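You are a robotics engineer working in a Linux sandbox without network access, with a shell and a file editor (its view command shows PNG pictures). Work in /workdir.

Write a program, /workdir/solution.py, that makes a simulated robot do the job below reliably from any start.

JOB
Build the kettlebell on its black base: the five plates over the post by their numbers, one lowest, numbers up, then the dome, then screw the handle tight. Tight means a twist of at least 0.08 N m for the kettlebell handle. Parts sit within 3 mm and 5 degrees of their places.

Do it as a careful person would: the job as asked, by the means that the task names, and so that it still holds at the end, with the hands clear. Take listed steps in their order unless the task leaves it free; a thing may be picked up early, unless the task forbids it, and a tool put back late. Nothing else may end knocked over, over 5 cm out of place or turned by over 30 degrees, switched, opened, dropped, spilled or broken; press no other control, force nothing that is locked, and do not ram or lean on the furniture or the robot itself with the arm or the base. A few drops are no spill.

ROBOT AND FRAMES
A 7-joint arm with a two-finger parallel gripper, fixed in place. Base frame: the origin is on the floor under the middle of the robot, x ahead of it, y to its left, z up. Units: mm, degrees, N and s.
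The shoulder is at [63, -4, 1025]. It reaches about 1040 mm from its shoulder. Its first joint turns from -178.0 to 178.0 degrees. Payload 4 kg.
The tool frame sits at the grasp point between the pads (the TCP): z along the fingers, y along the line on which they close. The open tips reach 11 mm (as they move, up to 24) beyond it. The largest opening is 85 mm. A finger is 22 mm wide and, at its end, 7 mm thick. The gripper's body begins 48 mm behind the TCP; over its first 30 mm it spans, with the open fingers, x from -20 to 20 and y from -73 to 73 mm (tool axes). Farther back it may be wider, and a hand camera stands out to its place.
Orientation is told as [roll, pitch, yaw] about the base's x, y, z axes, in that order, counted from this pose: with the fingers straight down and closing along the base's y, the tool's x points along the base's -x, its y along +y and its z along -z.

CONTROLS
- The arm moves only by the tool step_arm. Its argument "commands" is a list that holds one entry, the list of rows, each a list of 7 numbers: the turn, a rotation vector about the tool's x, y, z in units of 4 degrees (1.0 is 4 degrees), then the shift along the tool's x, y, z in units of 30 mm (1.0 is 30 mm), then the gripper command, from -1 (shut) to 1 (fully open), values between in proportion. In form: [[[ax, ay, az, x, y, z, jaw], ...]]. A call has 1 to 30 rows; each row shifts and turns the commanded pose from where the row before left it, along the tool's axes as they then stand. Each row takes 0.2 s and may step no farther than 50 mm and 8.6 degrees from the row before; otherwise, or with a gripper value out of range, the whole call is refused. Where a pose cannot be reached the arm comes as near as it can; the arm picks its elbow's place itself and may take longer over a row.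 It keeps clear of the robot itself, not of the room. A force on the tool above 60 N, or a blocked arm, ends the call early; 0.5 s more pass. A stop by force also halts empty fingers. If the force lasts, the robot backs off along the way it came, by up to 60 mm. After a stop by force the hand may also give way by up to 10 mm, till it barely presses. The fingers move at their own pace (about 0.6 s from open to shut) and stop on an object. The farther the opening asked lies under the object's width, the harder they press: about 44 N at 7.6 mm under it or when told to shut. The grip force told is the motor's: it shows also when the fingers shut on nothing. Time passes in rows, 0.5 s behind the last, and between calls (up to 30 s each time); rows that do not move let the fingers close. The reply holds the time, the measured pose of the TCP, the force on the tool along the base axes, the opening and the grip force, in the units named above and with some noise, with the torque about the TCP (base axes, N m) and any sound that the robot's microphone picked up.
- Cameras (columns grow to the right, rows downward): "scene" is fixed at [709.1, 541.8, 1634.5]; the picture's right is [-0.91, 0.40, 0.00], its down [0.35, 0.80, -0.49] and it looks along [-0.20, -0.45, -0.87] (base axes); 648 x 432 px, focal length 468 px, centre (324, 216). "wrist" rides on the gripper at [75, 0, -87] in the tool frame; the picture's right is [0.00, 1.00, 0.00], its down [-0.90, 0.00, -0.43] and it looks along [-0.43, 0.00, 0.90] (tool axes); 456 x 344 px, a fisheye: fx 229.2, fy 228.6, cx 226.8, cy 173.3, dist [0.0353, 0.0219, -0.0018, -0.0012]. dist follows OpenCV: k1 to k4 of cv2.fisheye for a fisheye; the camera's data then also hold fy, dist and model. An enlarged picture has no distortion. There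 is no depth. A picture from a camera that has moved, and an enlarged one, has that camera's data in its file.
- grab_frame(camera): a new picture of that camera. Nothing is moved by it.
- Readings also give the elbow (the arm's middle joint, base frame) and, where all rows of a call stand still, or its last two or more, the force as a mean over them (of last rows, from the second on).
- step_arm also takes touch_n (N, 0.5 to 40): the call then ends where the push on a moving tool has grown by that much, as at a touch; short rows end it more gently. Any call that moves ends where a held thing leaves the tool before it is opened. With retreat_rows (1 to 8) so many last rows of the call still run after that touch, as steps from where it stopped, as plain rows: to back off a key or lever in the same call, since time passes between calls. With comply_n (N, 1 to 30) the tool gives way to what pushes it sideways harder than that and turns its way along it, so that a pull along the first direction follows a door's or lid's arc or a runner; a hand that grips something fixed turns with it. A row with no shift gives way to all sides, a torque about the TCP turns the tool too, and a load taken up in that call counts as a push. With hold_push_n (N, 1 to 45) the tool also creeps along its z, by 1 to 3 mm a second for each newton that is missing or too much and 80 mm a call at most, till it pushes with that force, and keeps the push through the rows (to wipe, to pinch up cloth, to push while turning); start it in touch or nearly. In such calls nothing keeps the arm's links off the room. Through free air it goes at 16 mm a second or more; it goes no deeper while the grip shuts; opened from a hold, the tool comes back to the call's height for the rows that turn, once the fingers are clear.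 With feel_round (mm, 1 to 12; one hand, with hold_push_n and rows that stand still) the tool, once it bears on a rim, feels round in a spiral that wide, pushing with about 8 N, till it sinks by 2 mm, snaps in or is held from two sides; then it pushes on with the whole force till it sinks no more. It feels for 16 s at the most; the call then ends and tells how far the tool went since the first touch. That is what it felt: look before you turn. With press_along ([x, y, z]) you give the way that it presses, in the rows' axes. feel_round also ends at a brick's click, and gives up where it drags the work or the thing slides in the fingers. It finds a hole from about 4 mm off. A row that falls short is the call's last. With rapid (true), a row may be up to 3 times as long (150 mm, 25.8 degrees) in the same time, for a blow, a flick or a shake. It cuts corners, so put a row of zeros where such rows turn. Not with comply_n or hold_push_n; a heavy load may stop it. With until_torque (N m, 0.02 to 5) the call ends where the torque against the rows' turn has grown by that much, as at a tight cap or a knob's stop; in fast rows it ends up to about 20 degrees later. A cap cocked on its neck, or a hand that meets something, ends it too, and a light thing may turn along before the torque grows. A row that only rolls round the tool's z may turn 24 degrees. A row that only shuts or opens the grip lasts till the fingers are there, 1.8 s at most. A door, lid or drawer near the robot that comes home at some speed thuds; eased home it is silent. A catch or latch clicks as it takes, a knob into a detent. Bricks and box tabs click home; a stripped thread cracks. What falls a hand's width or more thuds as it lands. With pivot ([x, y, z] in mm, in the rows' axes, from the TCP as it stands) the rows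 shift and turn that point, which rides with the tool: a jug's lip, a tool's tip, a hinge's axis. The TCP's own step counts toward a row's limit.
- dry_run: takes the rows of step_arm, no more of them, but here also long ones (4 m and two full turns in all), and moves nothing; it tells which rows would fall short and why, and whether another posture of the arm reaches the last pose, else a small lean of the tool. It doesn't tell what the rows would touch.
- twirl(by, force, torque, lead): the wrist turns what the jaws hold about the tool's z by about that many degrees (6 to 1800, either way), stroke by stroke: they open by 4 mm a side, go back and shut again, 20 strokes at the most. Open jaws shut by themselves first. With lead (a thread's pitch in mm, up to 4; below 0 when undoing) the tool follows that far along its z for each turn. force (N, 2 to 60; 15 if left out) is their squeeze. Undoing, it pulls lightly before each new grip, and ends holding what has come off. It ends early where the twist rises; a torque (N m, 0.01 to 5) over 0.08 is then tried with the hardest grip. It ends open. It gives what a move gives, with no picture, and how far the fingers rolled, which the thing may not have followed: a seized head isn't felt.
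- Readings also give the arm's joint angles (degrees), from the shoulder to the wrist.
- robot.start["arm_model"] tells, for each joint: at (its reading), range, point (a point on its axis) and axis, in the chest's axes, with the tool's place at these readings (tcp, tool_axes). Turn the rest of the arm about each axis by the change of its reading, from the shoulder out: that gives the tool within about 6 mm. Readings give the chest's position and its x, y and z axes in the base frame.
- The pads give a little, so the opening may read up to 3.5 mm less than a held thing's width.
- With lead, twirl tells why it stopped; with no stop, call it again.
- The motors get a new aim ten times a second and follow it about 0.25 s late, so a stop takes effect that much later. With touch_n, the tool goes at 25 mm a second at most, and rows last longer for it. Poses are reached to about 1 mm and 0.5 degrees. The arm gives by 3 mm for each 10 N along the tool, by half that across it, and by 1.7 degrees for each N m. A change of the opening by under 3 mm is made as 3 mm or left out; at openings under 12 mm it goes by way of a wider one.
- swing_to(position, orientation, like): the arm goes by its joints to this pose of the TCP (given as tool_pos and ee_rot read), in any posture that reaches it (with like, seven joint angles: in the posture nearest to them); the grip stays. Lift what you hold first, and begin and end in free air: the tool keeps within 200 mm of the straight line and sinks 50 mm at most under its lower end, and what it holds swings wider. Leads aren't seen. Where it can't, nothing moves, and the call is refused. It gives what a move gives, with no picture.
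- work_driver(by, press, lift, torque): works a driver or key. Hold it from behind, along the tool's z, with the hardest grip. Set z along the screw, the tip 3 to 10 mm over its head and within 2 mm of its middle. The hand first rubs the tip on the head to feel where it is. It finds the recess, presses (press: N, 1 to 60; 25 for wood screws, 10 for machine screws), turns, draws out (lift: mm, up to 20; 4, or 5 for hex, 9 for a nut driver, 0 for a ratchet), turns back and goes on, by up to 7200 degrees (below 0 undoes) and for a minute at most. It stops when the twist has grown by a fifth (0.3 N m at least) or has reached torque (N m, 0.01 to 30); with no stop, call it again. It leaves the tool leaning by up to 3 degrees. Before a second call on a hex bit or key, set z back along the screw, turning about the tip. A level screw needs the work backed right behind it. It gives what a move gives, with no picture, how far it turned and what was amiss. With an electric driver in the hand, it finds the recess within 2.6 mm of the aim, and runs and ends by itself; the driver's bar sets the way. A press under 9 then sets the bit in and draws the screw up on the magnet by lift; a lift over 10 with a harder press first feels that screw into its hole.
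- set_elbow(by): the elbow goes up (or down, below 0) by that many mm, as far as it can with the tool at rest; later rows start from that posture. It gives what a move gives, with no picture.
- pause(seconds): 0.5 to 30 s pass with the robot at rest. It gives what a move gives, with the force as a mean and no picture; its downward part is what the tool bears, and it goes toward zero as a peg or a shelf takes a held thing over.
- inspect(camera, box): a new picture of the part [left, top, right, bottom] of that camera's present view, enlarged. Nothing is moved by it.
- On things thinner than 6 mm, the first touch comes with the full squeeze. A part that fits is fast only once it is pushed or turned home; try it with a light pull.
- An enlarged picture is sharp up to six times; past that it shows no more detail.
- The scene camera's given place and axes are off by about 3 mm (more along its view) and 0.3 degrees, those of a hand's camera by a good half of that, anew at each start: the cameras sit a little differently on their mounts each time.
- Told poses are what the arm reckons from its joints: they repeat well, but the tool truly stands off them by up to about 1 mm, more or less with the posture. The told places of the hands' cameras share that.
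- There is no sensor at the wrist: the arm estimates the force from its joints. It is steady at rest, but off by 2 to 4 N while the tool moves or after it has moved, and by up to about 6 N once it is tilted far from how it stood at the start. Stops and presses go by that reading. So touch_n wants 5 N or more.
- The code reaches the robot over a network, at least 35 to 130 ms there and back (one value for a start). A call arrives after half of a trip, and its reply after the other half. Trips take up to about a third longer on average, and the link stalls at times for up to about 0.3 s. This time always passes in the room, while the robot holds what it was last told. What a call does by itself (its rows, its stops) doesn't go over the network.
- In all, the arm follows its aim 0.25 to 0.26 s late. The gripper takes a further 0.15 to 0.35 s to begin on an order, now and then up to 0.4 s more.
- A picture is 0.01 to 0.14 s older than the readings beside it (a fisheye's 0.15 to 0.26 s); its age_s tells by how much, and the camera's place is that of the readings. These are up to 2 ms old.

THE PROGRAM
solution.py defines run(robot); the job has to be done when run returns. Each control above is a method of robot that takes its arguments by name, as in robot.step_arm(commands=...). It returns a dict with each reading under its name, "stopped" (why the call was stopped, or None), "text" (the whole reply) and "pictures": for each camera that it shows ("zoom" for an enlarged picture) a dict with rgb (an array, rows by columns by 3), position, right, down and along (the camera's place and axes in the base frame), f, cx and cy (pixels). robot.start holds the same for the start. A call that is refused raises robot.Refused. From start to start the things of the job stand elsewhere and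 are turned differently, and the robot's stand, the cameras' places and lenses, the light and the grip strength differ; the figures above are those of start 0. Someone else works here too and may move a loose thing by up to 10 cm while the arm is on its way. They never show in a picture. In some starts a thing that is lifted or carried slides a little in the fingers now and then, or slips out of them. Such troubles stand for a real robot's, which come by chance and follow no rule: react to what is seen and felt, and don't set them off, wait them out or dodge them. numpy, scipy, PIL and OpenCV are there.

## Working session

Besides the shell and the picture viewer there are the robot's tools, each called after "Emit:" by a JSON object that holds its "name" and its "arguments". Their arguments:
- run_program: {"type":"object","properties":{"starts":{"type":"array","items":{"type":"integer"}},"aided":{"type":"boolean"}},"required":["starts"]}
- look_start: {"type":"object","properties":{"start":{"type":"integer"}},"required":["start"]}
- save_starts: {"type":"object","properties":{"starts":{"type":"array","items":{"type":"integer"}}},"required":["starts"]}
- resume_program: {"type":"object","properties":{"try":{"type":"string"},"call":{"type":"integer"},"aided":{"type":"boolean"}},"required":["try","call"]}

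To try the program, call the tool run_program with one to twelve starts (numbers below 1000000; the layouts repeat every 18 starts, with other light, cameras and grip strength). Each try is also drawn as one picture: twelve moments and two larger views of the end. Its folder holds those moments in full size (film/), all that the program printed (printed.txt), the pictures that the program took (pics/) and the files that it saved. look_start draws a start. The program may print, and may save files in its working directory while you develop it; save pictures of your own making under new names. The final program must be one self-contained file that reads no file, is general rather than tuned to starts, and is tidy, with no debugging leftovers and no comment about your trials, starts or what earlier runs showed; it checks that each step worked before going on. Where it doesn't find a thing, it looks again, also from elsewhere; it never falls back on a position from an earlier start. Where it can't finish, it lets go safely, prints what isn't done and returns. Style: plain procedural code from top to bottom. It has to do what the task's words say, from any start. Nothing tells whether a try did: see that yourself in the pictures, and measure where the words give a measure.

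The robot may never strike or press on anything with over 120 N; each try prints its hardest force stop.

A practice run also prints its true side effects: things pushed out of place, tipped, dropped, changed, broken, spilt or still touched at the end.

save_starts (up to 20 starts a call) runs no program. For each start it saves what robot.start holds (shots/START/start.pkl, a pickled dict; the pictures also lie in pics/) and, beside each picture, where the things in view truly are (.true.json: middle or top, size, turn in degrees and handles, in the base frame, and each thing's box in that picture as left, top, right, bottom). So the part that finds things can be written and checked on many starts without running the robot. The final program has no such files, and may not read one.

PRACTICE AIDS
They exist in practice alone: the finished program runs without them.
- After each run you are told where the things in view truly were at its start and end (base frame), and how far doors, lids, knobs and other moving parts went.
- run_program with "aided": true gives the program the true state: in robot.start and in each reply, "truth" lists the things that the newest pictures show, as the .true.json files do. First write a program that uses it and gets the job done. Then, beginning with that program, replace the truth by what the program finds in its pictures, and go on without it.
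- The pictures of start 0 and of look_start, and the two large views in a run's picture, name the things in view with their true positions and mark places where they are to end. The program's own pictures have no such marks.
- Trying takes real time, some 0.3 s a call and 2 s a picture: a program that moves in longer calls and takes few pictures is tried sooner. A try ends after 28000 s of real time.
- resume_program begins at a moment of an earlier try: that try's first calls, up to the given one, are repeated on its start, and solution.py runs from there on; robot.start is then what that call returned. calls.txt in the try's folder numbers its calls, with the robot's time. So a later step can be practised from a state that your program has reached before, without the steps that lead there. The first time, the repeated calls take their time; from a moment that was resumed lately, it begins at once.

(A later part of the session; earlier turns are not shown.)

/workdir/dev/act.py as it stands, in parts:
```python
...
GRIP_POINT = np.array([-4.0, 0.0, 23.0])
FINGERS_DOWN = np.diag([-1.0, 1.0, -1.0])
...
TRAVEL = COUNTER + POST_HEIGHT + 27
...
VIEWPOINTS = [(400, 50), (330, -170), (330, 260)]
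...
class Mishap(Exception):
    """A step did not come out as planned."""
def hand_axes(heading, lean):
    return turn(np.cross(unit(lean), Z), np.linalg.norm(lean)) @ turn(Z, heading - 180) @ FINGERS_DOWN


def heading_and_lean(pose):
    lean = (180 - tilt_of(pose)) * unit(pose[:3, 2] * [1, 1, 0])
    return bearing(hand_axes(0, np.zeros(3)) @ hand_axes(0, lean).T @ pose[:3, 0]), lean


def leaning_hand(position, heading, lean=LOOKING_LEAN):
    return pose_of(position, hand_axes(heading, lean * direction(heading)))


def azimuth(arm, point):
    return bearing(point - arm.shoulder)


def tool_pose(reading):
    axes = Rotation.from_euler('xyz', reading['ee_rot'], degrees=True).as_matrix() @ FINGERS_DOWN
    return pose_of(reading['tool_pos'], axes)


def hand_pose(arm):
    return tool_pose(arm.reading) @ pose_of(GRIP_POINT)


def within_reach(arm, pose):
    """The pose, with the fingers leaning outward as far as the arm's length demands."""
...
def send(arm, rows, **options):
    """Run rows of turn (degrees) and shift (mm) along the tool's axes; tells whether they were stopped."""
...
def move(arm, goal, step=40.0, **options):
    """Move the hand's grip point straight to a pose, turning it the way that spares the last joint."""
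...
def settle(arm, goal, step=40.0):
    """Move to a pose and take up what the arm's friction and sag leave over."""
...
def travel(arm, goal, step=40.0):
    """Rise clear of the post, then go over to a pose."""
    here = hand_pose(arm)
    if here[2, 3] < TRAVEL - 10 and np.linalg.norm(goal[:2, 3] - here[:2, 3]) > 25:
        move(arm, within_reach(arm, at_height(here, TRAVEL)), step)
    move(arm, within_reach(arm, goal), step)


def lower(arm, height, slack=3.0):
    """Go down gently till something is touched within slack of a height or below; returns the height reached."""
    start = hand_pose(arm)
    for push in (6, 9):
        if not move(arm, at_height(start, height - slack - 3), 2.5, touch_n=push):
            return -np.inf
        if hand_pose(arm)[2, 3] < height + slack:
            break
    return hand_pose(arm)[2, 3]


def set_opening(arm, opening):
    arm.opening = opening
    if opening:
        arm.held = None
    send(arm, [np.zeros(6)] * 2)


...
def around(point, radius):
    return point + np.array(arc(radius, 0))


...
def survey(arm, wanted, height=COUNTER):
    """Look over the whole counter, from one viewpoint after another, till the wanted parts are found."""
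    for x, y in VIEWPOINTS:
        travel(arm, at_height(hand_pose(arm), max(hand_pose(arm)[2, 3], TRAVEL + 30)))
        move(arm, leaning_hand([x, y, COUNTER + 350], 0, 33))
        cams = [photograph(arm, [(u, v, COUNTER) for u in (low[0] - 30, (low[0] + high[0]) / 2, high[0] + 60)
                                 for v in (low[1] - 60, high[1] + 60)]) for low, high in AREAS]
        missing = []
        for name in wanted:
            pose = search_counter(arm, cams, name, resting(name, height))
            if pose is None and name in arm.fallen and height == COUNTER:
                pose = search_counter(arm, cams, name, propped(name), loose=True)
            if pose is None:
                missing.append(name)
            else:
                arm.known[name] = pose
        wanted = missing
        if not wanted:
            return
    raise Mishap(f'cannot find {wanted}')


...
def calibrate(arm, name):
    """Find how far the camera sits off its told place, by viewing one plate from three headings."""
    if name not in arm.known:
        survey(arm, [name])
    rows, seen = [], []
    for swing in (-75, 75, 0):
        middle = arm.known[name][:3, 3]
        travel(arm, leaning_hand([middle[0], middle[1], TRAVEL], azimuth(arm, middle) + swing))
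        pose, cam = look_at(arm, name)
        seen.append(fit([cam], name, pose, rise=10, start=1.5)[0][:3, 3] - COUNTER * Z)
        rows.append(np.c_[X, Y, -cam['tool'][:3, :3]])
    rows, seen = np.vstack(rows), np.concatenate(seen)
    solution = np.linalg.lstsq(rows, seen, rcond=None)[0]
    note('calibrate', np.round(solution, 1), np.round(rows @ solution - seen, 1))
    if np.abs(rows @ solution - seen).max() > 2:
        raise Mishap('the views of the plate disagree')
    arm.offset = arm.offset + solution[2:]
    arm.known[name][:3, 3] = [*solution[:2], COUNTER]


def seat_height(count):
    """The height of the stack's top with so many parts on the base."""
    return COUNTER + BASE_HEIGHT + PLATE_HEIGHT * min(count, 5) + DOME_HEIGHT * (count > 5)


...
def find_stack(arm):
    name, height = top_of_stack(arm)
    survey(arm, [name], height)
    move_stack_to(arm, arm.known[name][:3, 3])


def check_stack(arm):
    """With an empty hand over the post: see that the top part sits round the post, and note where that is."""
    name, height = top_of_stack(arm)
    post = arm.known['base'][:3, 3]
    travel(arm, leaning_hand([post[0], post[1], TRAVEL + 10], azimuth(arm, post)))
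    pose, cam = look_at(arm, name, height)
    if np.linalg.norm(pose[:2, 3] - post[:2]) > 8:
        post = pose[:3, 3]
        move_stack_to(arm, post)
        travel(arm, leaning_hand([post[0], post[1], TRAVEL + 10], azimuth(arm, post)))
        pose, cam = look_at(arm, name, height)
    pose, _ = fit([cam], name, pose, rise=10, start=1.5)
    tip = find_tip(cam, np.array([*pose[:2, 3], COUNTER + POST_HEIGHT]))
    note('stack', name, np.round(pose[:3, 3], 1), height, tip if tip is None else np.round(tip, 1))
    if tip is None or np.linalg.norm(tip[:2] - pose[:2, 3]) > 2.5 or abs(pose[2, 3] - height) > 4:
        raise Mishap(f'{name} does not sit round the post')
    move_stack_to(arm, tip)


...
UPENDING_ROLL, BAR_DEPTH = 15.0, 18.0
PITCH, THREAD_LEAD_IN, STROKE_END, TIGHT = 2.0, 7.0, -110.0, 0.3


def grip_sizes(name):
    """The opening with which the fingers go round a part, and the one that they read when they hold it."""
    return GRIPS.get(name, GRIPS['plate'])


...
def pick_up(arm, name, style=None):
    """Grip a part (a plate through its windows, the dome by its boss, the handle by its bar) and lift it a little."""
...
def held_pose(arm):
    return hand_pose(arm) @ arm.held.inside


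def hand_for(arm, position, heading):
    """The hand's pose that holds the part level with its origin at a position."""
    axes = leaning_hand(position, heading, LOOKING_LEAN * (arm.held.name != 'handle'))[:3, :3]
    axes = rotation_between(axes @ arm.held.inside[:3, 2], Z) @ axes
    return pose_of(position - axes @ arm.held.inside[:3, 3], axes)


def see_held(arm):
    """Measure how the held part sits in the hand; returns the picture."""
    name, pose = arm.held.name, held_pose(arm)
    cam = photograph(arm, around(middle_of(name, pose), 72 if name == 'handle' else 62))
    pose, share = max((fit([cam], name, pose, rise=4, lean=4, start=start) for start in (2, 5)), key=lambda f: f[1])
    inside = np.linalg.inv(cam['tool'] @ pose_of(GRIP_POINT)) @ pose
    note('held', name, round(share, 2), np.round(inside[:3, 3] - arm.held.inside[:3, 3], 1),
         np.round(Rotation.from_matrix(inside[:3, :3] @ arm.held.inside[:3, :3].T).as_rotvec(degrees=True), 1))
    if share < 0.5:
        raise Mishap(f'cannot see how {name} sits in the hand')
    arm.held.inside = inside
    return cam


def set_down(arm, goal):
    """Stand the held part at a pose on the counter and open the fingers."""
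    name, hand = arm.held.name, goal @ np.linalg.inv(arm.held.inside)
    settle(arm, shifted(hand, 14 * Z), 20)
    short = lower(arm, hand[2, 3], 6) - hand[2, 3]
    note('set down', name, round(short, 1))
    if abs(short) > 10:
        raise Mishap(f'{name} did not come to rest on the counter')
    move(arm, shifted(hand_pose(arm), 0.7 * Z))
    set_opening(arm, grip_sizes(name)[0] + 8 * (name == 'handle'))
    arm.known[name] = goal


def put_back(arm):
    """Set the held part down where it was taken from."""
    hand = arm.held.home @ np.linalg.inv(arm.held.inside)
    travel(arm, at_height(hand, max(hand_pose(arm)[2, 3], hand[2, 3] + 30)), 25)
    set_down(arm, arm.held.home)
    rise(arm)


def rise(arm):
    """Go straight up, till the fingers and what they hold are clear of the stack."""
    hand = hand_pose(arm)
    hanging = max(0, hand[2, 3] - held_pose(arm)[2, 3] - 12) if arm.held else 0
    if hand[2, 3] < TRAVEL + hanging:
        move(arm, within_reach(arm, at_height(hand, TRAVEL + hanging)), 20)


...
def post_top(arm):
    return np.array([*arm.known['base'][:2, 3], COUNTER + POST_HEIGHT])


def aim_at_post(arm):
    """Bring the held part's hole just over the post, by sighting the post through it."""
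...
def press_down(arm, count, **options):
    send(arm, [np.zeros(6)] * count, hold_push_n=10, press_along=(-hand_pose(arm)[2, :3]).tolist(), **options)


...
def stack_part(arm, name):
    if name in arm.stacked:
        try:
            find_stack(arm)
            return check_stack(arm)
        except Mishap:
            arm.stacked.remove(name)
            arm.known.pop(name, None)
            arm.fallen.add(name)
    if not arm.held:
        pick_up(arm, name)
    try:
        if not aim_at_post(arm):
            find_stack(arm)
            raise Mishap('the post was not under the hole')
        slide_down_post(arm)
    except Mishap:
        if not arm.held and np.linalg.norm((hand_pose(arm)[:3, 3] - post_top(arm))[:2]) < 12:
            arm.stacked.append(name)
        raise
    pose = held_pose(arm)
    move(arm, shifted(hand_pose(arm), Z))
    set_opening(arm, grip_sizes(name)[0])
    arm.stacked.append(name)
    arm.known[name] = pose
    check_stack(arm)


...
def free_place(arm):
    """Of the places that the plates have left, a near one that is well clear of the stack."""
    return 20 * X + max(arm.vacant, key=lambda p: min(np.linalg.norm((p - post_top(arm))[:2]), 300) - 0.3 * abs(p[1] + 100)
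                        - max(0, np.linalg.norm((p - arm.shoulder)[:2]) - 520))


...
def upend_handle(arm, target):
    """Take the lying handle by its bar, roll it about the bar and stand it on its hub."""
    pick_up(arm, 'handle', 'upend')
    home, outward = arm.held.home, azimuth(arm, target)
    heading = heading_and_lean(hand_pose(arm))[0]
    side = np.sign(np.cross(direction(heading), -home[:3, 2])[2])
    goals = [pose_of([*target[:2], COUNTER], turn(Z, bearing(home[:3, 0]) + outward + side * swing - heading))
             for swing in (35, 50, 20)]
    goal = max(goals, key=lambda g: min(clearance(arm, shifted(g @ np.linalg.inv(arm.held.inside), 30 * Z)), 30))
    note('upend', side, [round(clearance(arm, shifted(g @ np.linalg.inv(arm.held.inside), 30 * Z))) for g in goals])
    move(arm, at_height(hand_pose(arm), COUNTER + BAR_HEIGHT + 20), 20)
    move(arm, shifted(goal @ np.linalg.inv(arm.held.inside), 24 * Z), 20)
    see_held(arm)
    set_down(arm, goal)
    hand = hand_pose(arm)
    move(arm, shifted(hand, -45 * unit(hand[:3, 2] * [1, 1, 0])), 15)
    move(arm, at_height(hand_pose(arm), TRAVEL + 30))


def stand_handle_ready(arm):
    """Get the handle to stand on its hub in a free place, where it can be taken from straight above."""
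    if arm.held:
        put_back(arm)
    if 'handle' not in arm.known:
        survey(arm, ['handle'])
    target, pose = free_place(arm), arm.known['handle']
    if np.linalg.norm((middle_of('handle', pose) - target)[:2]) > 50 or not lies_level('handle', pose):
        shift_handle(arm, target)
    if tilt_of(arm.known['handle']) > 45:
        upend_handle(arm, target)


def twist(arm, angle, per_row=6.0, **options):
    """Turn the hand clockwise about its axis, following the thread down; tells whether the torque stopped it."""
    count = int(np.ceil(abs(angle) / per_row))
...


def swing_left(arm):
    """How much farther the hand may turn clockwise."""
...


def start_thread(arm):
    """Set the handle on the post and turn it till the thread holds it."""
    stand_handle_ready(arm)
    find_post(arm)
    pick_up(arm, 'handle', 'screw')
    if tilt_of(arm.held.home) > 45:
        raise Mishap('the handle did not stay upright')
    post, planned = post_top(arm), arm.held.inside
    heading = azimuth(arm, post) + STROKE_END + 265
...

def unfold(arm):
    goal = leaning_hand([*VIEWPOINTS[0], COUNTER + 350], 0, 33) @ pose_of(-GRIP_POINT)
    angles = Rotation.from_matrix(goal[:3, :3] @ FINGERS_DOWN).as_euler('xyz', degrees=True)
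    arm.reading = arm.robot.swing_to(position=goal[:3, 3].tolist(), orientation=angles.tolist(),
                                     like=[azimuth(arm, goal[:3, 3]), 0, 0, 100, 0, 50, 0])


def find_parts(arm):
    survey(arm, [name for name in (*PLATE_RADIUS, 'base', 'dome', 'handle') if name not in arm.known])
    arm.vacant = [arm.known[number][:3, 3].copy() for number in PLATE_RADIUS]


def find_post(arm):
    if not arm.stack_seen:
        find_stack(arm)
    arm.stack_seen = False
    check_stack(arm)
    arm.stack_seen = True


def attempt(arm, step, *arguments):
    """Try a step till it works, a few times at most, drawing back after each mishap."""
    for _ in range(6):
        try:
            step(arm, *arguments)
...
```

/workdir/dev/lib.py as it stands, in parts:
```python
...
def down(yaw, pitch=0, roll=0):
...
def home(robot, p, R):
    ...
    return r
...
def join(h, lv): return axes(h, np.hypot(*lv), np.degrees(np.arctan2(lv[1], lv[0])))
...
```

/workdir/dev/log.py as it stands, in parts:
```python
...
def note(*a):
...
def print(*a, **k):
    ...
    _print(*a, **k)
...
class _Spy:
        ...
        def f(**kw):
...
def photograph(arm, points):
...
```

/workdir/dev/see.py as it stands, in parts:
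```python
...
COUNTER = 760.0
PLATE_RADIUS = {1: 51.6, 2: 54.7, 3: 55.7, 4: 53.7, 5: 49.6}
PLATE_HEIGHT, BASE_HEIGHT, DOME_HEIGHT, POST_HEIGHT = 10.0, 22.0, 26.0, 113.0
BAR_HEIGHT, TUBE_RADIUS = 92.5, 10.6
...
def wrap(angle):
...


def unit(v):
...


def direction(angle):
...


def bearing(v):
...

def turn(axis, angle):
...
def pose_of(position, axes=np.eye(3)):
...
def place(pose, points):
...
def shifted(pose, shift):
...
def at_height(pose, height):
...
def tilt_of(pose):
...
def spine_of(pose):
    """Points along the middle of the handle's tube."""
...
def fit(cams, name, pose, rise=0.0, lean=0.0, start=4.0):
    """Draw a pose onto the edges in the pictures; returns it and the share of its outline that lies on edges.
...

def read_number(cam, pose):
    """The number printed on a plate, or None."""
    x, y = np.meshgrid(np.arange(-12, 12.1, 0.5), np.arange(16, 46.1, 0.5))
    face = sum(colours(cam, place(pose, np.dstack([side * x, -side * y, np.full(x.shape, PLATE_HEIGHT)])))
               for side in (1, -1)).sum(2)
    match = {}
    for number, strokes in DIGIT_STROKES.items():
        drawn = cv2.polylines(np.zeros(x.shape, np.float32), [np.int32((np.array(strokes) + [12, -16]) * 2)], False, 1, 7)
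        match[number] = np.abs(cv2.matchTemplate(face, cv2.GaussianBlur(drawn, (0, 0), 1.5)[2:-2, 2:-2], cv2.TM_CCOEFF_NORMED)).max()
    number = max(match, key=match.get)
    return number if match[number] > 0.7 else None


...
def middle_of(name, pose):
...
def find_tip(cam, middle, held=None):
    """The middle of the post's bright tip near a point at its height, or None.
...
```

View /tmp/m.png

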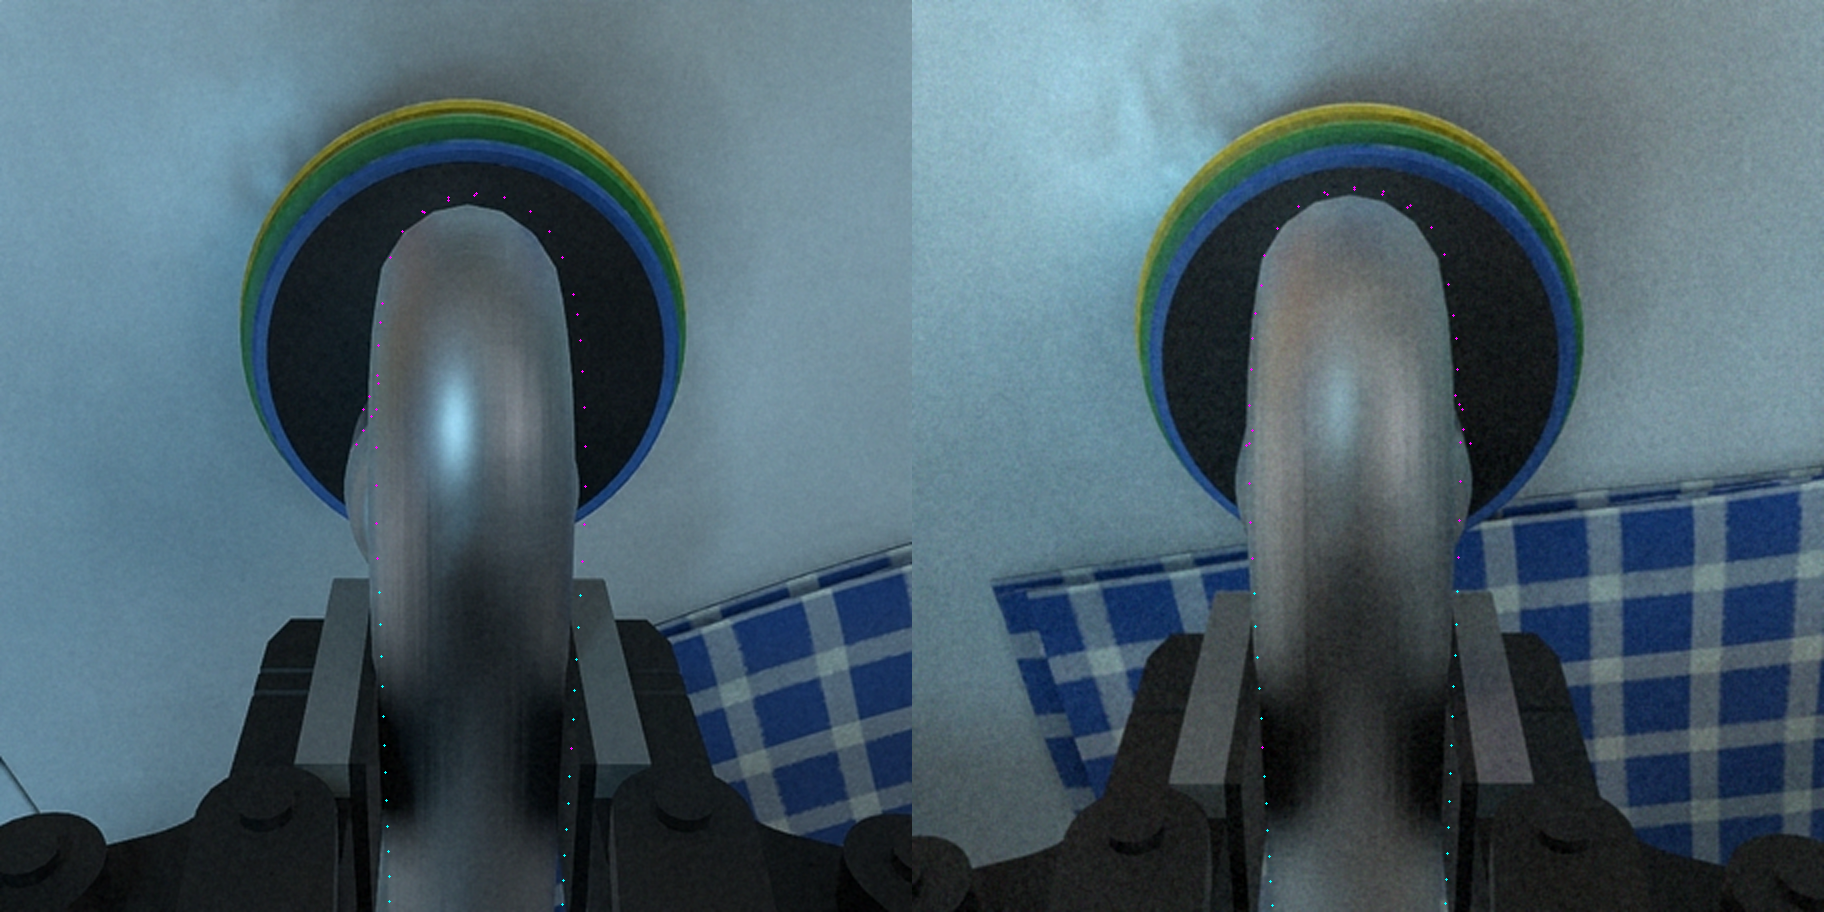

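```bash
cd /workdir && cp dev/act.py dev/act_v1.py && python - <<'E'
s=open('dev/act.py').read()
def rep(a,b,n=1):
    global s
    assert s.count(a)==n,(s.count(a),a)
    s=s.replace(a,b)
# dome height
rep("""    pose, _ = fit([cam], name, pose, rise=10, start=1.5)
    tip = find_tip(cam, np.array([*pose[:2, 3], COUNTER + POST_HEIGHT]))""","""    if name != 'dome':
        pose, _ = fit([cam], name, pose, rise=10, start=1.5)
    tip = find_tip(cam, np.array([*pose[:2, 3], COUNTER + POST_HEIGHT]))""")
# posture
rep("""def lower(arm, height, slack=3.0):""","""def unfold(arm):
    \"\"\"Swing to the first viewpoint, into the posture with the elbow up and the wrist bent down.\"\"\"
    here = hand_pose(arm)
    if here[2, 3] < COUNTER + 250:
        drawn_in = min(60, np.linalg.norm(here[:2, 3]) - 400) * direction(azimuth(arm, here[:3, 3]))
        rise(arm)
        move(arm, within_reach(arm, shifted(at_height(here, COUNTER + 260), -drawn_in)))
    goal = leaning_hand([*VIEWPOINTS[0], COUNTER + 350], 0, 33) @ pose_of(-GRIP_POINT)
    angles = Rotation.from_matrix(goal[:3, :3] @ FINGERS_DOWN).as_euler('xyz', degrees=True)
    arm.reading = arm.robot.swing_to(position=goal[:3, 3].tolist(), orientation=angles.tolist(),
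                                     like=[azimuth(arm, goal[:3, 3]), 0, 0, 100, 0, 50, 0])


def wrist_flipped(arm):
    joints = arm.reading['joint angles']
    return joints[5] < 0 or abs(joints[4]) > 100


def lower(arm, height, slack=3.0):""")
a=s.index("def unfold(arm):\n    goal"); b=s.index("def find_parts")
s=s[:a]+s[b:]
rep("""    if name not in arm.known:
        survey(arm, [name])
    arm.opening = grip_sizes(name)[0]""","""    if wrist_flipped(arm):
        unfold(arm)
    if name not in arm.known:
        survey(arm, [name])
    arm.opening = grip_sizes(name)[0]""")
rep("""    move(arm, at_height(hand_pose(arm), TRAVEL + 30))


def stand""","""    unfold(arm)


def stand""")
rep("""    if arm.held:
        put_back(arm)
    if 'handle' not in arm.known:""","""    if 'handle' not in arm.known:""")
rep("""    if not arm.held:
        pick_up(arm, name)
    try:
        if not aim_at_post(arm):
            find_stack(arm)
            raise Mishap('the post was not under the hole')
""","""    if not arm.stack_seen:
        find_post(arm)
    pick_up(arm, name)
    arm.vacant += [arm.held.home[:3, 3]] * (name != 'dome')
    try:
        if not aim_at_post(arm):
            arm.stack_seen = False
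            find_stack(arm)
            if not aim_at_post(arm):
                raise Mishap('the post is not under the hole')
""")
rep("""    arm.known[name] = pose
    check_stack(arm)
""","""    arm.known[name] = pose
    check_stack(arm)
    arm.stack_seen = True
""")
a=s.index("def start_thread")
s=s[:a]+'''def hold_handle_over_post(arm):
    """Take the upright handle, hold it just over the post and see that neither has moved."""
    stand_handle_ready(arm)
    find_post(arm)
    pick_up(arm, 'handle', 'screw')
    if tilt_of(arm.held.home) > 45:
        raise Mishap('the handle did not stay upright')
    post = post_top(arm)
    heading = azimuth(arm, post) + STROKE_END + FIRST_STROKE
    above = hand_for(arm, post + 16 * Z, heading)
    move(arm, within_reach(arm, at_height(hand_pose(arm), above[2, 3])), 25)
    move(arm, within_reach(arm, above), 25)
    settle(arm, hand_for(arm, post + 6 * Z, heading))
    cam, planned = photograph(arm, around(post + 40 * Z, 70)), held_pose(arm)
    pose, share = best_fit([cam], 'handle', planned, rise=0.5, lean=0.3)
    dome, seen = best_fit([dict(cam, tube=spine_of(pose))], 'dome', arm.known['dome'], rise=0.5)
    note('over post', round(share, 2), np.round(pose[:3, 3] - planned[:3, 3], 1), round(seen, 2), np.round(dome[:2, 3] - post[:2], 1))
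    if seen < 0.5 or np.linalg.norm(dome[:2, 3] - post[:2]) > 4:
        arm.stack_seen = False
        raise Mishap('the stack is not under the handle')
    if share < 0.55 or np.linalg.norm(pose[:2, 3] - planned[:2, 3]) > 4:
        raise Mishap('the handle has slid in the fingers')


def start_thread(arm):
    """Set the handle on the post and turn it till the thread holds it against a light pull."""
    hold_handle_over_post(arm)
    post = post_top(arm)
    lower(arm, hand_pose(arm)[2, 3] - 6 - THREAD_LEAD_IN)
    note('on post', np.round(held_pose(arm)[:3, 3] - post, 1), arm.reading['force'])
    if held_pose(arm)[2, 3] > post[2] - 3:
        press_down(arm, 3, feel_round=6)
        note('felt', np.round(held_pose(arm)[:3, 3] - post, 1), arm.reading['force'])
    if not -3 > held_pose(arm)[2, 3] - post[2] > -THREAD_LEAD_IN - 6:
        raise Mishap('the handle did not go onto the post')
    stopped = twist(arm, swing_left(arm), hold_push_n=8, until_torque=0.5)
    note('first stroke', stopped, np.round(held_pose(arm)[:3, 3] - post, 1), arm.reading['force'])
    pose = held_pose(arm)
    send(arm, [[0, 0, 0, 0, 0, -3]] * 5 + [np.zeros(6)] * 2, touch_n=30)
    note('pull', np.round(held_pose(arm)[:3, 3] - pose[:3, 3], 1), arm.reading['force'])
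    if held_pose(arm)[2, 3] > pose[2, 3] + 4 and arm.reading['force'][2] > -11:
        raise Mishap('the thread did not catch')
    send(arm, [[0, 0, 0, 0, 0, 3]] * 3, touch_n=30)
    let_go_of_bar(arm)


def let_go_of_bar(arm):
    """Open the fingers, note how the handle on the post is turned, and rise above it."""
    hand = hand_pose(arm)
    arm.known['handle'] = pose_of(post_top(arm) - (THREAD_LEAD_IN + 4) * Z, turn(Z, heading_and_lean(hand)[0]))
    set_opening(arm, 50)
    move(arm, within_reach(arm, at_height(hand, ABOVE_HANDLE)), 20)


def see_handle_on_post(arm):
    """From the side, find how the handle stands on the post; returns the gap between it and the dome."""
    post, last = post_top(arm), arm.known['handle']
    inward = -direction(azimuth(arm, post))
    aside = unit(last[:3, 1] * np.sign(last[:3, 1] @ inward) + 0.7 * inward)
    move(arm, within_reach(arm, at_height(hand_pose(arm), ABOVE_HANDLE)))
    move(arm, leaning_hand([*(post + 130 * aside)[:2], ABOVE_HANDLE], bearing(-aside), 55))
    cam = photograph(arm, around(middle_of('handle', last), 85))
    for yaws in ([0], range(-90, 90, 12)):
        pose, share = max((best_fit([cam], 'handle', last @ pose_of(np.zeros(3), turn(Z, yaw)), rise=5) for yaw in yaws),
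                          key=lambda found: found[1])
        sight, off = middle_of('handle', pose) - cam['position'], post - pose[:3, 3]
        pose = shifted(pose, sight * (off[:2] @ sight[:2]) / (sight[:2] @ sight[:2]))
        note('on the post', round(share, 2), np.round(off, 1), np.round(pose[:3, 3] - [*post[:2], seat_height(6)], 1),
             round(wrap(bearing(pose[:3, 0]) - bearing(last[:3, 0])), 1))
        if share > 0.55 and np.linalg.norm(off[:2]) < 8 and np.linalg.norm((pose[:3, 3] - post)[:2]) < 3.5:
            arm.known['handle'] = pose_of([*post[:2], pose[2, 3]], pose[:3, :3])
            return pose[2, 3] - seat_height(6)
    find_stack(arm)
    arm.known['handle'] = pose_of([*post_top(arm)[:2], last[2, 3]], last[:3, :3])
    raise Mishap('the handle is not seen on the post')


def grip_bar(arm):
    """Grip the handle on the post from the heading that leaves the longest stroke."""
    post, pose = post_top(arm), arm.known['handle']
    start = azimuth(arm, post) + STROKE_END + 85
    axes = hand_axes(start + (bearing(pose[:3, 0]) - start) % 180, np.zeros(3))
    grip = pose_of(place(pose, (BAR_HEIGHT - BAR_DEPTH) * Z) + axes @ (GRIP_POINT * X), axes)
    move(arm, within_reach(arm, at_height(grip, ABOVE_HANDLE)))
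    settle(arm, at_height(grip, ABOVE_HANDLE - 8))
    if move(arm, grip, 5, touch_n=15):
        raise Mishap('the fingers did not get down beside the bar')
    set_opening(arm, 0)
    if abs(arm.reading['width'] - grip_sizes('handle')[1]) > 3:
        raise Mishap('the grip on the bar failed')


def stroke(arm):
    """Turn the gripped handle as far as the wrist goes; tells whether the torque rose twice at the same angle."""
    while swing_left(arm) > 3 and twist(arm, swing_left(arm), until_torque=TIGHT):
        note('stop', round(swing_left(arm), 1), arm.reading['torque'], arm.reading['width'])
        twist(arm, -6, 3)
        note('back', round(swing_left(arm), 1), arm.reading['torque'], arm.reading['width'])
        firm = twist(arm, 18, 1.5, until_torque=TIGHT)
        note('again', firm, round(swing_left(arm), 1), arm.reading['torque'], arm.reading['width'])
        if firm:
            return True
    note('stroke', round(swing_left(arm), 1), arm.reading['force'], arm.reading['torque'], arm.reading['width'])
    return False


def tighten(arm):
    """Screw the handle down, stroke by stroke, and see that it has come down on the dome."""
    see_handle_on_post(arm)
    for _ in range(12):
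        grip_bar(arm)
        tight = stroke(arm)
        let_go_of_bar(arm)
        if tight and see_handle_on_post(arm) < 2.5:
            return
    raise Mishap('the handle does not get tight')


# ---------------------------------------------------------------- the job

def set_up(robot):
    start = robot.start
    lens = start['pictures']['wrist']
    eye = pose_of(lens['position'], np.c_[lens['right'], lens['down'], lens['along']])
    shoulder = np.array(start['chest position']) + [start['arm_model']['point'][0][0], 0, 0]
    return SimpleNamespace(robot=robot, reading=start, lens=lens, mount=np.linalg.inv(tool_pose(start)) @ eye,
                           offset=np.zeros(3), shoulder=shoulder, opening=85, held=None, known={}, stacked=[],
                           vacant=[], fallen=set(), stack_seen=False)


def find_parts(arm):
    """Look the counter over; what is missed now is sought again when its turn comes."""
    unfold(arm)
    try:
        survey(arm, [*PLATE_RADIUS, 'base', 'dome', 'handle'])
    except Mishap as trouble:
        print(trouble)
    arm.stack_seen = 'base' in arm.known


def find_post(arm):
    if not arm.stack_seen:
        find_stack(arm)
    arm.stack_seen = False
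    check_stack(arm)
    arm.stack_seen = True


def draw_back(arm):
    """After a mishap: set down what is held, free the fingers and rise clear."""
    if arm.held:
        put_back(arm)
    set_opening(arm, max(arm.opening, min(arm.reading['width'] + 12, 85)))
    rise(arm)
    if wrist_flipped(arm):
        unfold(arm)


def attempt(arm, task, step, *arguments):
    """Try a step till it works, a few times at most, drawing back after each mishap."""
    for _ in range(TRIES):
        try:
            step(arm, *arguments)
            return True
        except (Mishap, arm.robot.Refused) as trouble:
            print(f'{task}: {trouble}')
        for _ in range(3):
            try:
                draw_back(arm)
                break
            except (Mishap, arm.robot.Refused) as trouble:
                print(f'drawing back: {trouble}')
    return False


def run(robot):
    arm = set_up(robot)
    steps = [('find the parts', find_parts), ('calibrate the camera', calibrate, 1), ('find the post', find_post),
             *((f'stack plate {number}', stack_part, number) for number in PLATE_RADIUS),
             ('put on the dome', stack_part, 'dome'), ('start the handle on its thread', start_thread),
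             ('screw the handle tight', tighten), ('move the hand clear', unfold)]
    while steps and attempt(arm, *steps[0]):
        steps.pop(0)
    print('Not done: ' + ', '.join(step[0] for step in steps) if steps else 'The kettlebell is built.')
'''
rep("""PITCH, THREAD_LEAD_IN, STROKE_END, TIGHT = 2.0, 7.0, -110.0, 0.3
""","""PITCH, THREAD_LEAD_IN, STROKE_END, FIRST_STROKE, TIGHT = 2.0, 7.0, -110.0, 265.0, 0.3
ABOVE_HANDLE = COUNTER + POST_HEIGHT + BAR_HEIGHT + 14
TRIES = 7
""")
rep("""max((fit([cam], name, pose, rise=4, lean=4, start=start) for start in (2, 5)), key=lambda f: f[1])""","best_fit([cam], name, pose, rise=4, lean=4)")
rep("""    hand = arm.held.home @ np.linalg.inv(arm.held.inside)
    travel(arm, at_height(hand, max(hand_pose(arm)[2, 3], hand[2, 3] + 30)), 25)
    set_down(arm, arm.held.home)
    rise(arm)
""","""    goal = arm.held.home
    if np.linalg.norm((middle_of(arm.held.name, goal) - post_top(arm))[:2]) < 125:
        goal = shifted(goal, (free_place(arm) - middle_of(arm.held.name, goal)) * [1, 1, 0])
    rise(arm)
    move(arm, within_reach(arm, at_height(goal @ np.linalg.inv(arm.held.inside), hand_pose(arm)[2, 3])), 25)
    set_down(arm, goal, 25)
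""")
rep("""def set_down(arm, goal):""","""def set_down(arm, goal, slack=10):""")
rep("""    settle(arm, shifted(hand, 14 * Z), 20)
    short = lower(arm, hand[2, 3], 6) - hand[2, 3]
    note('set down', name, round(short, 1))
    if abs(short) > 10:""","""    settle(arm, shifted(hand, (slack + 4) * Z), 20)
    short = lower(arm, hand[2, 3], 6) - hand[2, 3]
    note('set down', name, round(short, 1))
    if abs(short) > slack:""")
open('dev/act.py','w').write(s)
s=open('dev/see.py').read()
rep("""def read_number(""",'''def best_fit(cams, name, pose, **doubts):
    """The better of a fit that keeps to near edges and one that reaches farther."""
    return max((fit(cams, name, pose, start=start, **doubts) for start in (1.5, 4.5)), key=lambda found: found[1])


def read_number(''')
open('dev/see.py','w').write(s)
E
cat > dev/build.sh <<'E'
cd /workdir && cat dev/see.py dev/act.py dev/log.py $1 > solution.py && python -c "import solution"
E
sh dev/build.sh
```

```text
(no output)
```

Emit:
{"name": "run_program", "arguments": {"starts": [39,40,37,45], "aided": true}}

```text
start 39: the program ran to its end; ended at 623 s after 335 calls; force stops 0; side effects: none; picture: runs/014_start39/film.png
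truly, at the start (base frame, mm): kettlebell base middle [668.0, 101.0, 816.0], turned -64.0 degrees; red weight plate middle [518.0, -20.0, 765.0], turned 98.0 degrees; orange weight plate middle [498.0, 305.0, 765.0], turned -142.0 degrees; yellow weight plate middle [498.0, -235.0, 765.0], turned -75.0 degrees; green weight plate middle [664.0, 260.0, 765.0], turned -118.0 degrees; blue weight plate middle [460.0, 117.0, 765.0], turned 81.0 degrees; kettlebell dome middle [695.0, -50.0, 773.0], turned -74.0 degrees; kettlebell handle middle [659.0, -238.0, 776.0], turned 160.0 degrees
truly, at the end (base frame, mm): kettlebell base middle [667.0, 101.0, 816.0], turned -64.0 degrees; red weight plate middle [667.0, 101.0, 787.0], turned 99.0 degrees; orange weight plate middle [668.0, 101.0, 797.0], turned -80.0 degrees; yellow weight plate middle [668.0, 101.0, 807.0], turned -80.0 degrees; green weight plate middle [667.0, 101.0, 817.0], turned -80.0 degrees; blue weight plate middle [667.0, 102.0, 827.0], turned 99.0 degrees; kettlebell dome middle [667.0, 101.0, 845.0], turned -62.0 degrees; kettlebell handle middle [667.0, 101.0, 911.0], turned -165.0 degrees
truly, parts that move: top left drawer unit drawer slides from 0 (shut) to 455 (open) mm: 0 at the start, 0 to 0 on the way, 0 at the end; second left drawer unit drawer slides from 0 (shut) to 455 (open) mm: 0 at the start, 0 to 0 on the way, 0 at the end; dial turns from 0 (shut) to 355 (open) degrees: 0 at the start, 0 to 0 on the way, 0 at the end; third left drawer unit drawer slides from 0 (shut) to 455 (open) mm: 0 at the start, 0 to 0 on the way, 0 at the end
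stack plate 4: the part slipped out of the fingers
stack plate 4: the part slipped out of the fingers
The kettlebell is built.

start 40: the program ran to its end; ended at 595 s after 326 calls; force stops 0; side effects: none; picture: runs/014_start40/film.png
truly, at the start (base frame, mm): kettlebell base middle [736.0, 74.0, 816.0], turned 162.0 degrees; red weight plate middle [535.0, 18.0, 765.0], turned 0.0 degrees; orange weight plate middle [565.0, 286.0, 765.0], turned -90.0 degrees; yellow weight plate middle [577.0, -246.0, 765.0], turned -138.0 degrees; green weight plate middle [716.0, 271.0, 765.0], turned 115.0 degrees; blue weight plate middle [552.0, 157.0, 765.0], turned -177.0 degrees; kettlebell dome middle [666.0, -89.0, 773.0], turned -86.0 degrees; kettlebell handle middle [788.0, -190.0, 776.0], turned -19.0 degrees
truly, at the end (base frame, mm): kettlebell base middle [737.0, 74.0, 816.0], turned 160.0 degrees; red weight plate middle [737.0, 74.0, 787.0], turned -85.0 degrees; orange weight plate middle [737.0, 74.0, 797.0], turned -85.0 degrees; yellow weight plate middle [737.0, 75.0, 807.0], turned -85.0 degrees; green weight plate middle [738.0, 74.0, 817.0], turned 95.0 degrees; blue weight plate middle [738.0, 74.0, 827.0], turned 95.0 degrees; kettlebell dome middle [737.0, 74.0, 845.0], turned -68.0 degrees; kettlebell handle middle [737.0, 74.0, 911.0], turned 12.0 degrees
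truly, parts that move: top left drawer unit drawer slides from 0 (shut) to 455 (open) mm: 0 at the start, 0 to 0 on the way, 0 at the end; second left drawer unit drawer slides from 0 (shut) to 455 (open) mm: 0 at the start, 0 to 0 on the way, 0 at the end; third left drawer unit drawer slides from 0 (shut) to 455 (open) mm: 0 at the start, 0 to 0 on the way, 0 at the end; left counter cupboard door turns from 0 (shut) to 108 (open) degrees: 0 at the start, 0 to 0 on the way, 0 at the end
screw the handle tight: the arm fell short of a pose
The kettlebell is built.

start 37: the program ran to its end; ended at 719 s after 427 calls; force stops 0; side effects: kb green was dropped, not set down; kb red was dropped, not set down; picture: runs/014_start37/film.png
truly, at the start (base frame, mm): kettlebell base middle [638.0, 78.0, 816.0], turned 77.0 degrees; red weight plate middle [452.0, -105.0, 765.0], turned -121.0 degrees; orange weight plate middle [396.0, 262.0, 765.0], turned -102.0 degrees; yellow weight plate middle [458.0, -270.0, 765.0], turned -104.0 degrees; green weight plate middle [602.0, 242.0, 765.0], turned 66.0 degrees; blue weight plate middle [439.0, 91.0, 765.0], turned -59.0 degrees; kettlebell dome middle [605.0, -140.0, 773.0], turned -73.0 degrees; kettlebell handle middle [615.0, -227.0, 776.0], turned -170.0 degrees
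truly, at the end (base frame, mm): red weight plate middle [638.0, 77.0, 787.0], turned -82.0 degrees; orange weight plate middle [638.0, 78.0, 797.0], turned -87.0 degrees; yellow weight plate middle [638.0, 78.0, 807.0], turned -83.0 degrees; green weight plate middle [638.0, 77.0, 817.0], turned 98.0 degrees; blue weight plate middle [638.0, 78.0, 827.0], turned -83.0 degrees; kettlebell dome middle [639.0, 78.0, 845.0], turned -51.0 degrees; kettlebell handle middle [638.0, 78.0, 911.0], turned -166.0 degrees
truly, parts that move: top left drawer unit drawer slides from 0 (shut) to 455 (open) mm: 0 at the start, 0 to 0 on the way, 0 at the end; dial turns from 0 (shut) to 355 (open) degrees: 0 at the start, 0 to 0 on the way, 0 at the end; second left drawer unit drawer slides from 0 (shut) to 455 (open) mm: 0 at the start, 0 to 0 on the way, 0 at the end; third left drawer unit drawer slides from 0 (shut) to 455 (open) mm: 0 at the start, 0 to 0 on the way, 0 at the end; water cooler cool paddle turns from 0 (shut) to 22 (open) degrees: -0 at the start, -0 to -0 on the way, -0 at the end
stack plate 1: the part slipped out of the fingers
stack plate 2: the part slipped out of the fingers
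stack plate 2: the part slipped out of the fingers
stack plate 3: the part slipped out of the fingers
stack plate 4: the part slipped out of the fingers
start the handle on its thread: the handle did not go onto the post
The kettlebell is built.

start 45: the program ran to its end; ended at 720 s after 396 calls; force stops 0; side effects: none; picture: runs/014_start45/film.png
truly, at the start (base frame, mm): kettlebell base middle [624.0, 80.0, 816.0], turned -79.0 degrees; red weight plate middle [553.0, -65.0, 765.0], turned -26.0 degrees; orange weight plate middle [528.0, 308.0, 765.0], turned 18.0 degrees; yellow weight plate middle [481.0, -251.0, 765.0], turned -173.0 degrees; green weight plate middle [692.0, 226.0, 765.0], turned -174.0 degrees; blue weight plate middle [490.0, 85.0, 765.0], turned -84.0 degrees; kettlebell dome middle [746.0, -119.0, 773.0], turned -4.0 degrees; kettlebell handle middle [641.0, -252.0, 776.0], turned -49.0 degrees
truly, at the end (base frame, mm): kettlebell base middle [669.0, 27.0, 816.0], turned -81.0 degrees; red weight plate middle [670.0, 28.0, 787.0], turned -88.0 degrees; orange weight plate middle [670.0, 28.0, 797.0], turned -88.0 degrees; yellow weight plate middle [669.0, 28.0, 807.0], turned -88.0 degrees; green weight plate middle [669.0, 28.0, 817.0], turned 92.0 degrees; blue weight plate middle [670.0, 28.0, 827.0], turned -90.0 degrees; kettlebell dome middle [670.0, 27.0, 845.0], turned 2.0 degrees; kettlebell handle middle [669.0, 27.0, 911.0], turned 8.0 degrees
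truly, parts that move: top left drawer unit drawer slides from 0 (shut) to 455 (open) mm: 0 at the start, 0 to 0 on the way, 0 at the end; second left drawer unit drawer slides from 0 (shut) to 455 (open) mm: 0 at the start, 0 to 0 on the way, 0 at the end; dial turns from 0 (shut) to 355 (open) degrees: 0 at the start, 0 to 0 on the way, 0 at the end; third left drawer unit drawer slides from 0 (shut) to 455 (open) mm: 0 at the start, 0 to 0 on the way, 0 at the end; left counter cupboard door turns from 0 (shut) to 108 (open) degrees: 0 at the start, 0 to 0 on the way, 0 at the end
stack plate 2: the part slipped out of the fingers
stack plate 5: the part slipped out of the fingers
put on the dome: the part slipped out of the fingers
start the handle on its thread: the handle did not go onto the post
The kettlebell is built.
```

```bash
cd /workdir; for r in 014_start37 014_start39 014_start45; do echo == $r; grep -B3 "left the tool" runs/$r/moves.txt | cut -c1-420 | sed 's/\[[-0-9., ]*\] None/None/; s/the commanded pose is now the measured one//' ; done
```

```text
== 014_start37
54.5 step_arm 2 {} [445.7, -101.3, 786.7] [-0.3, 27.9, 148.3] F [-0.9, -1.2, 3.3] T [0.15, 0.1, 0.1] w 44.4 0.0 None []
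55.8 step_arm 2 {} [445.5, -101.3, 786.6] [-0.2, 27.9, 148.3] F [-1.9, -2.7, 1.6] T [0.4, -0.18, 0.28] w 34.0 33.0 None []
57.4 step_arm 5 {} [445.0, -100.7, 811.9] [-0.3, 27.8, 148.3] F [0.1, -0.3, -2.9] T [0.1, 0.16, -0.02] w 34.0 32.4 None []
59.2 step_arm 8 {} [445.4, -99.6, 922.9] [-0.3, 28.0, 148.3] F [-1.7, -0.1, 3.0] T [0.08, -0.17, 0.16] w 0.0 26.4 [-59.0, 20.6, -66.0, 130.8, 70.2, 35.7, -91.1] stopped in row 8: the held thing left the tool;  ['heard: thud']
--
113.7 step_arm 2 {} [388.1, 264.6, 786.6] [0.1, 28.1, 168.1] F [-1.8, -1.9, 1.3] T [0.46, -0.1, 0.2] w 34.0 32.8 None []
115.2 step_arm 5 {} [388.3, 264.3, 812.1] [0.2, 28.0, 168.1] F [1.4, -3.2, -3.9] T [0.31, 0.24, 0.28] w 34.0 32.9 None []
117.4 step_arm 8 {} [388.4, 264.5, 921.9] [0.2, 28.0, 168.1] F [-1.4, -2.8, -3.9] T [0.32, -0.2, 0.24] w 34.0 32.5 None []
119.0 step_arm 13 {} [505.3, 174.7, 921.7] [0.0, 27.8, 177.7] F [-1.0, -0.6, 2.2] T [-0.04, -0.05, -0.03] w 13.6 2.8 [-13.3, 33.2, -62.9, 116.4, 72.7, 50.0, -94.3] stopped in row 6: the held thing left the tool;  []
--
146.8 step_arm 2 {} [632.0, 77.9, 912.5] [0.0, 28.3, -172.6] F [-3.1, -2.4, -3.5] T [0.33, -0.4, 0.16] w 34.0 32.9 None []
147.8 step_arm 2 {} [631.0, 77.6, 911.7] [0.0, 28.2, -172.1] F [-0.9, -1.3, -4.4] T [0.16, -0.13, 0.07] w 34.0 32.8 None []
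149.0 step_arm 2 {} [631.3, 77.3, 908.4] [0.6, 28.6, -171.8] F [-1.1, -1.8, -2.9] T [0.18, 0.07, 0.08] w 34.0 33.2 None []
150.3 step_arm 2 {} [632.0, 75.8, 905.4] [0.6, 28.9, -172.4] F [2.2, -2.0, 1.5] T [0.14, 0.31, 0.3] w 20.0 1.8 [-29.9, 44.4, -61.4, 104.0, 74.6, 42.0, -60.8] stopped in row 2: the held thing left the tool;  []
--
177.8 step_arm 2 {} [451.6, -267.7, 787.5] [0.2, 28.0, 165.2] F [-0.5, -1.8, 1.5] T [0.24, -0.03, 0.18] w 44.0 0.1 None []
179.7 step_arm 2 {} [451.9, -267.8, 787.6] [0.0, 27.9, 165.2] F [0.3, -2.2, 4.0] T [0.44, 0.05, 0.17] w 34.0 32.6 None []
181.2 step_arm 5 {} [452.0, -267.7, 812.2] [-0.1, 27.8, 165.1] F [0.4, -2.7, -4.8] T [0.31, 0.03, 0.28] w 34.0 33.1 None []
182.6 step_arm 8 {} [452.4, -267.8, 886.4] [-0.1, 28.0, 165.1] F [0.3, -2.4, 2.7] T [0.27, 0.2, 0.25] w 0.0 26.8 [-91.6, 62.7, -90.9, 120.6, 87.2, 57.3, -49.8] stopped in row 5: the held thing left the tool;  []
--
238.4 step_arm 2 {} [594.7, 246.1, 787.3] [-0.1, 27.8, 156.2] F [-2.0, -2.4, 3.2] T [0.18, -0.07, 0.12] w 34.0 32.9 None []
239.9 step_arm 5 {} [594.5, 246.5, 811.5] [0.0, 27.7, 156.3] F [0.6, -1.3, -4.3] T [0.13, 0.18, 0.02] w 34.0 32.4 None []
242.1 step_arm 8 {} [594.5, 246.5, 922.2] [0.0, 27.7, 156.3] F [-1.3, -3.0, -2.3] T [0.37, -0.09, 0.26] w 34.0 32.6 None []
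244.0 step_arm 8 {} [629.4, 84.5, 921.9] [-0.1, 27.9, -173.8] F [-0.3, -2.5, 1.7] T [0.17, 0.04, 0.22] w 0.0 25.4 [-33.5, 53.8, -78.4, 101.7, 81.3, 58.9, -63.7] stopped in row 7: the held thing left the tool;  []
== 014_start39
152.2 step_arm 10 {'touch_n': 6} [656.9, 264.5, 784.5] [-0.3, 27.9, 151.2] F [-0.5, 0.7, 1.7] T [0.03, 0.29, 0.14] w 44.7 0.7 [41.4, 54.7, 11.5, 78.0, 25.7, 38.0, -83.5] stopped in row 10: the force on the tool changed by as much as was asked; the commanded pose now lies on the row's line, as far along as the tool got []
153.2 step_arm 2 {} [656.1, 263.4, 786.6] [0.1, 28.2, 151.4] F [0.4, 1.1, -0.7] T [-0.08, 0.22, 0.14] w 44.7 0.1 None []
154.8 step_arm 2 {} [656.1, 263.5, 786.6] [0.2, 28.1, 151.4] F [0.6, 2.9, 0.1] T [-0.21, 0.34, 0.07] w 34.0 25.9 None []
156.3 step_arm 5 {} [656.1, 262.8, 811.9] [0.0, 28.2, 151.3] F [0.6, -0.4, -0.7] T [0.08, 0.29, 0.18] w 0.0 20.9 [41.4, 52.1, 11.3, 77.7, 25.4, 40.7, -82.0] stopped in row 5: the held thing left the tool;  []
--
178.2 step_arm 2 {} [656.3, 262.5, 786.5] [0.4, 28.1, 151.6] F [0.5, 0.3, -1.0] T [0.11, 0.2, 0.25] w 44.1 0.1 None []
179.8 step_arm 2 {} [656.2, 263.0, 786.6] [0.4, 28.0, 151.6] F [-0.3, 0.5, -0.3] T [-0.06, 0.28, 0.23] w 34.0 25.4 None []
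181.4 step_arm 5 {} [657.1, 262.4, 811.6] [0.4, 28.0, 151.6] F [-0.9, 0.1, -6.1] T [0.07, 0.09, 0.37] w 34.0 25.9 None []
182.9 step_arm 8 {} [656.5, 262.8, 880.3] [0.1, 28.1, 151.5] F [0.2, 0.3, -0.7] T [0.18, 0.23, 0.17] w 0.0 19.4 [40.4, 46.4, 9.8, 74.8, 24.0, 48.5, -77.3] stopped in row 5: the held thing left the tool;  []
== 014_start45
89.1 step_arm 2 {} [530.0, 300.7, 786.4] [0.0, 27.9, -72.0] F [1.5, 0.1, 0.3] T [-0.08, 0.08, 0.1] w 44.7 0.1 None []
90.5 step_arm 2 {} [530.2, 300.5, 786.6] [-0.1, 27.9, -72.3] F [1.8, 1.2, 0.1] T [-0.23, 0.27, 0.11] w 33.9 22.5 None []
92.0 step_arm 5 {} [529.8, 300.4, 811.4] [-0.1, 27.8, -72.4] F [0.7, 0.0, -6.6] T [-0.01, 0.1, 0.0] w 33.9 23.1 None []
93.4 step_arm 8 {} [530.2, 300.0, 867.1] [0.0, 27.9, -72.4] F [1.9, 0.4, -0.5] T [-0.09, 0.28, 0.2] w 0.0 18.3 [-11.5, 58.0, -58.6, 82.6, 23.6, 54.2, 67.1] stopped in row 4: the held thing left the tool;  []
--
250.0 step_arm 10 {'touch_n': 6} [482.4, 83.9, 784.4] [0.0, 27.8, -173.4] F [0.5, -0.1, 2.3] T [-0.13, 0.13, 0.2] w 44.7 0.2 [22.5, 35.2, 12.3, 136.9, 10.6, -19.5, -18.4] stopped in row 10: the force on the tool changed by as much as was asked; the commanded pose now lies on the row's line, as far along as the tool got []
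251.0 step_arm 2 {} [480.7, 84.8, 787.1] [0.0, 28.2, -173.8] F [-0.5, -0.4, 0.4] T [-0.09, -0.13, 0.06] w 44.7 0.1 None []
252.9 step_arm 2 {} [481.2, 84.3, 786.9] [0.0, 28.2, -173.8] F [-0.3, -0.5, 0.7] T [-0.14, -0.09, 0.14] w 33.9 22.9 None []
254.4 step_arm 5 {} [481.8, 84.7, 811.8] [0.0, 28.3, -173.8] F [0.2, 0.0, 0.9] T [0.0, 0.01, 0.04] w 23.7 0.0 [23.2, 30.0, 12.5, 136.7, 10.2, -14.6, -18.3] stopped in row 5: the held thing left the tool;  []
--
304.6 step_arm 2 {} [737.9, -118.0, 799.6] [0.2, 27.8, 170.3] F [0.0, -0.3, -0.4] T [-0.05, 0.01, 0.09] w 52.5 0.1 None []
306.0 step_arm 2 {} [738.0, -117.9, 799.3] [0.4, 27.8, 170.5] F [0.2, 0.1, -0.3] T [-0.15, 0.07, 0.14] w 40.8 22.8 None []
307.6 step_arm 5 {} [737.4, -118.2, 824.2] [0.2, 27.6, 170.3] F [0.0, -0.1, -5.1] T [0.0, 0.09, -0.04] w 39.9 23.2 None []
308.9 step_arm 8 {} [737.0, -119.2, 879.9] [0.2, 27.8, 170.3] F [0.9, -0.8, 1.6] T [0.14, 0.15, 0.04] w 0.0 15.7 [-11.2, 42.8, -2.0, 82.2, 2.9, 27.2, -1.8] stopped in row 4: the held thing left the tool;  []
```

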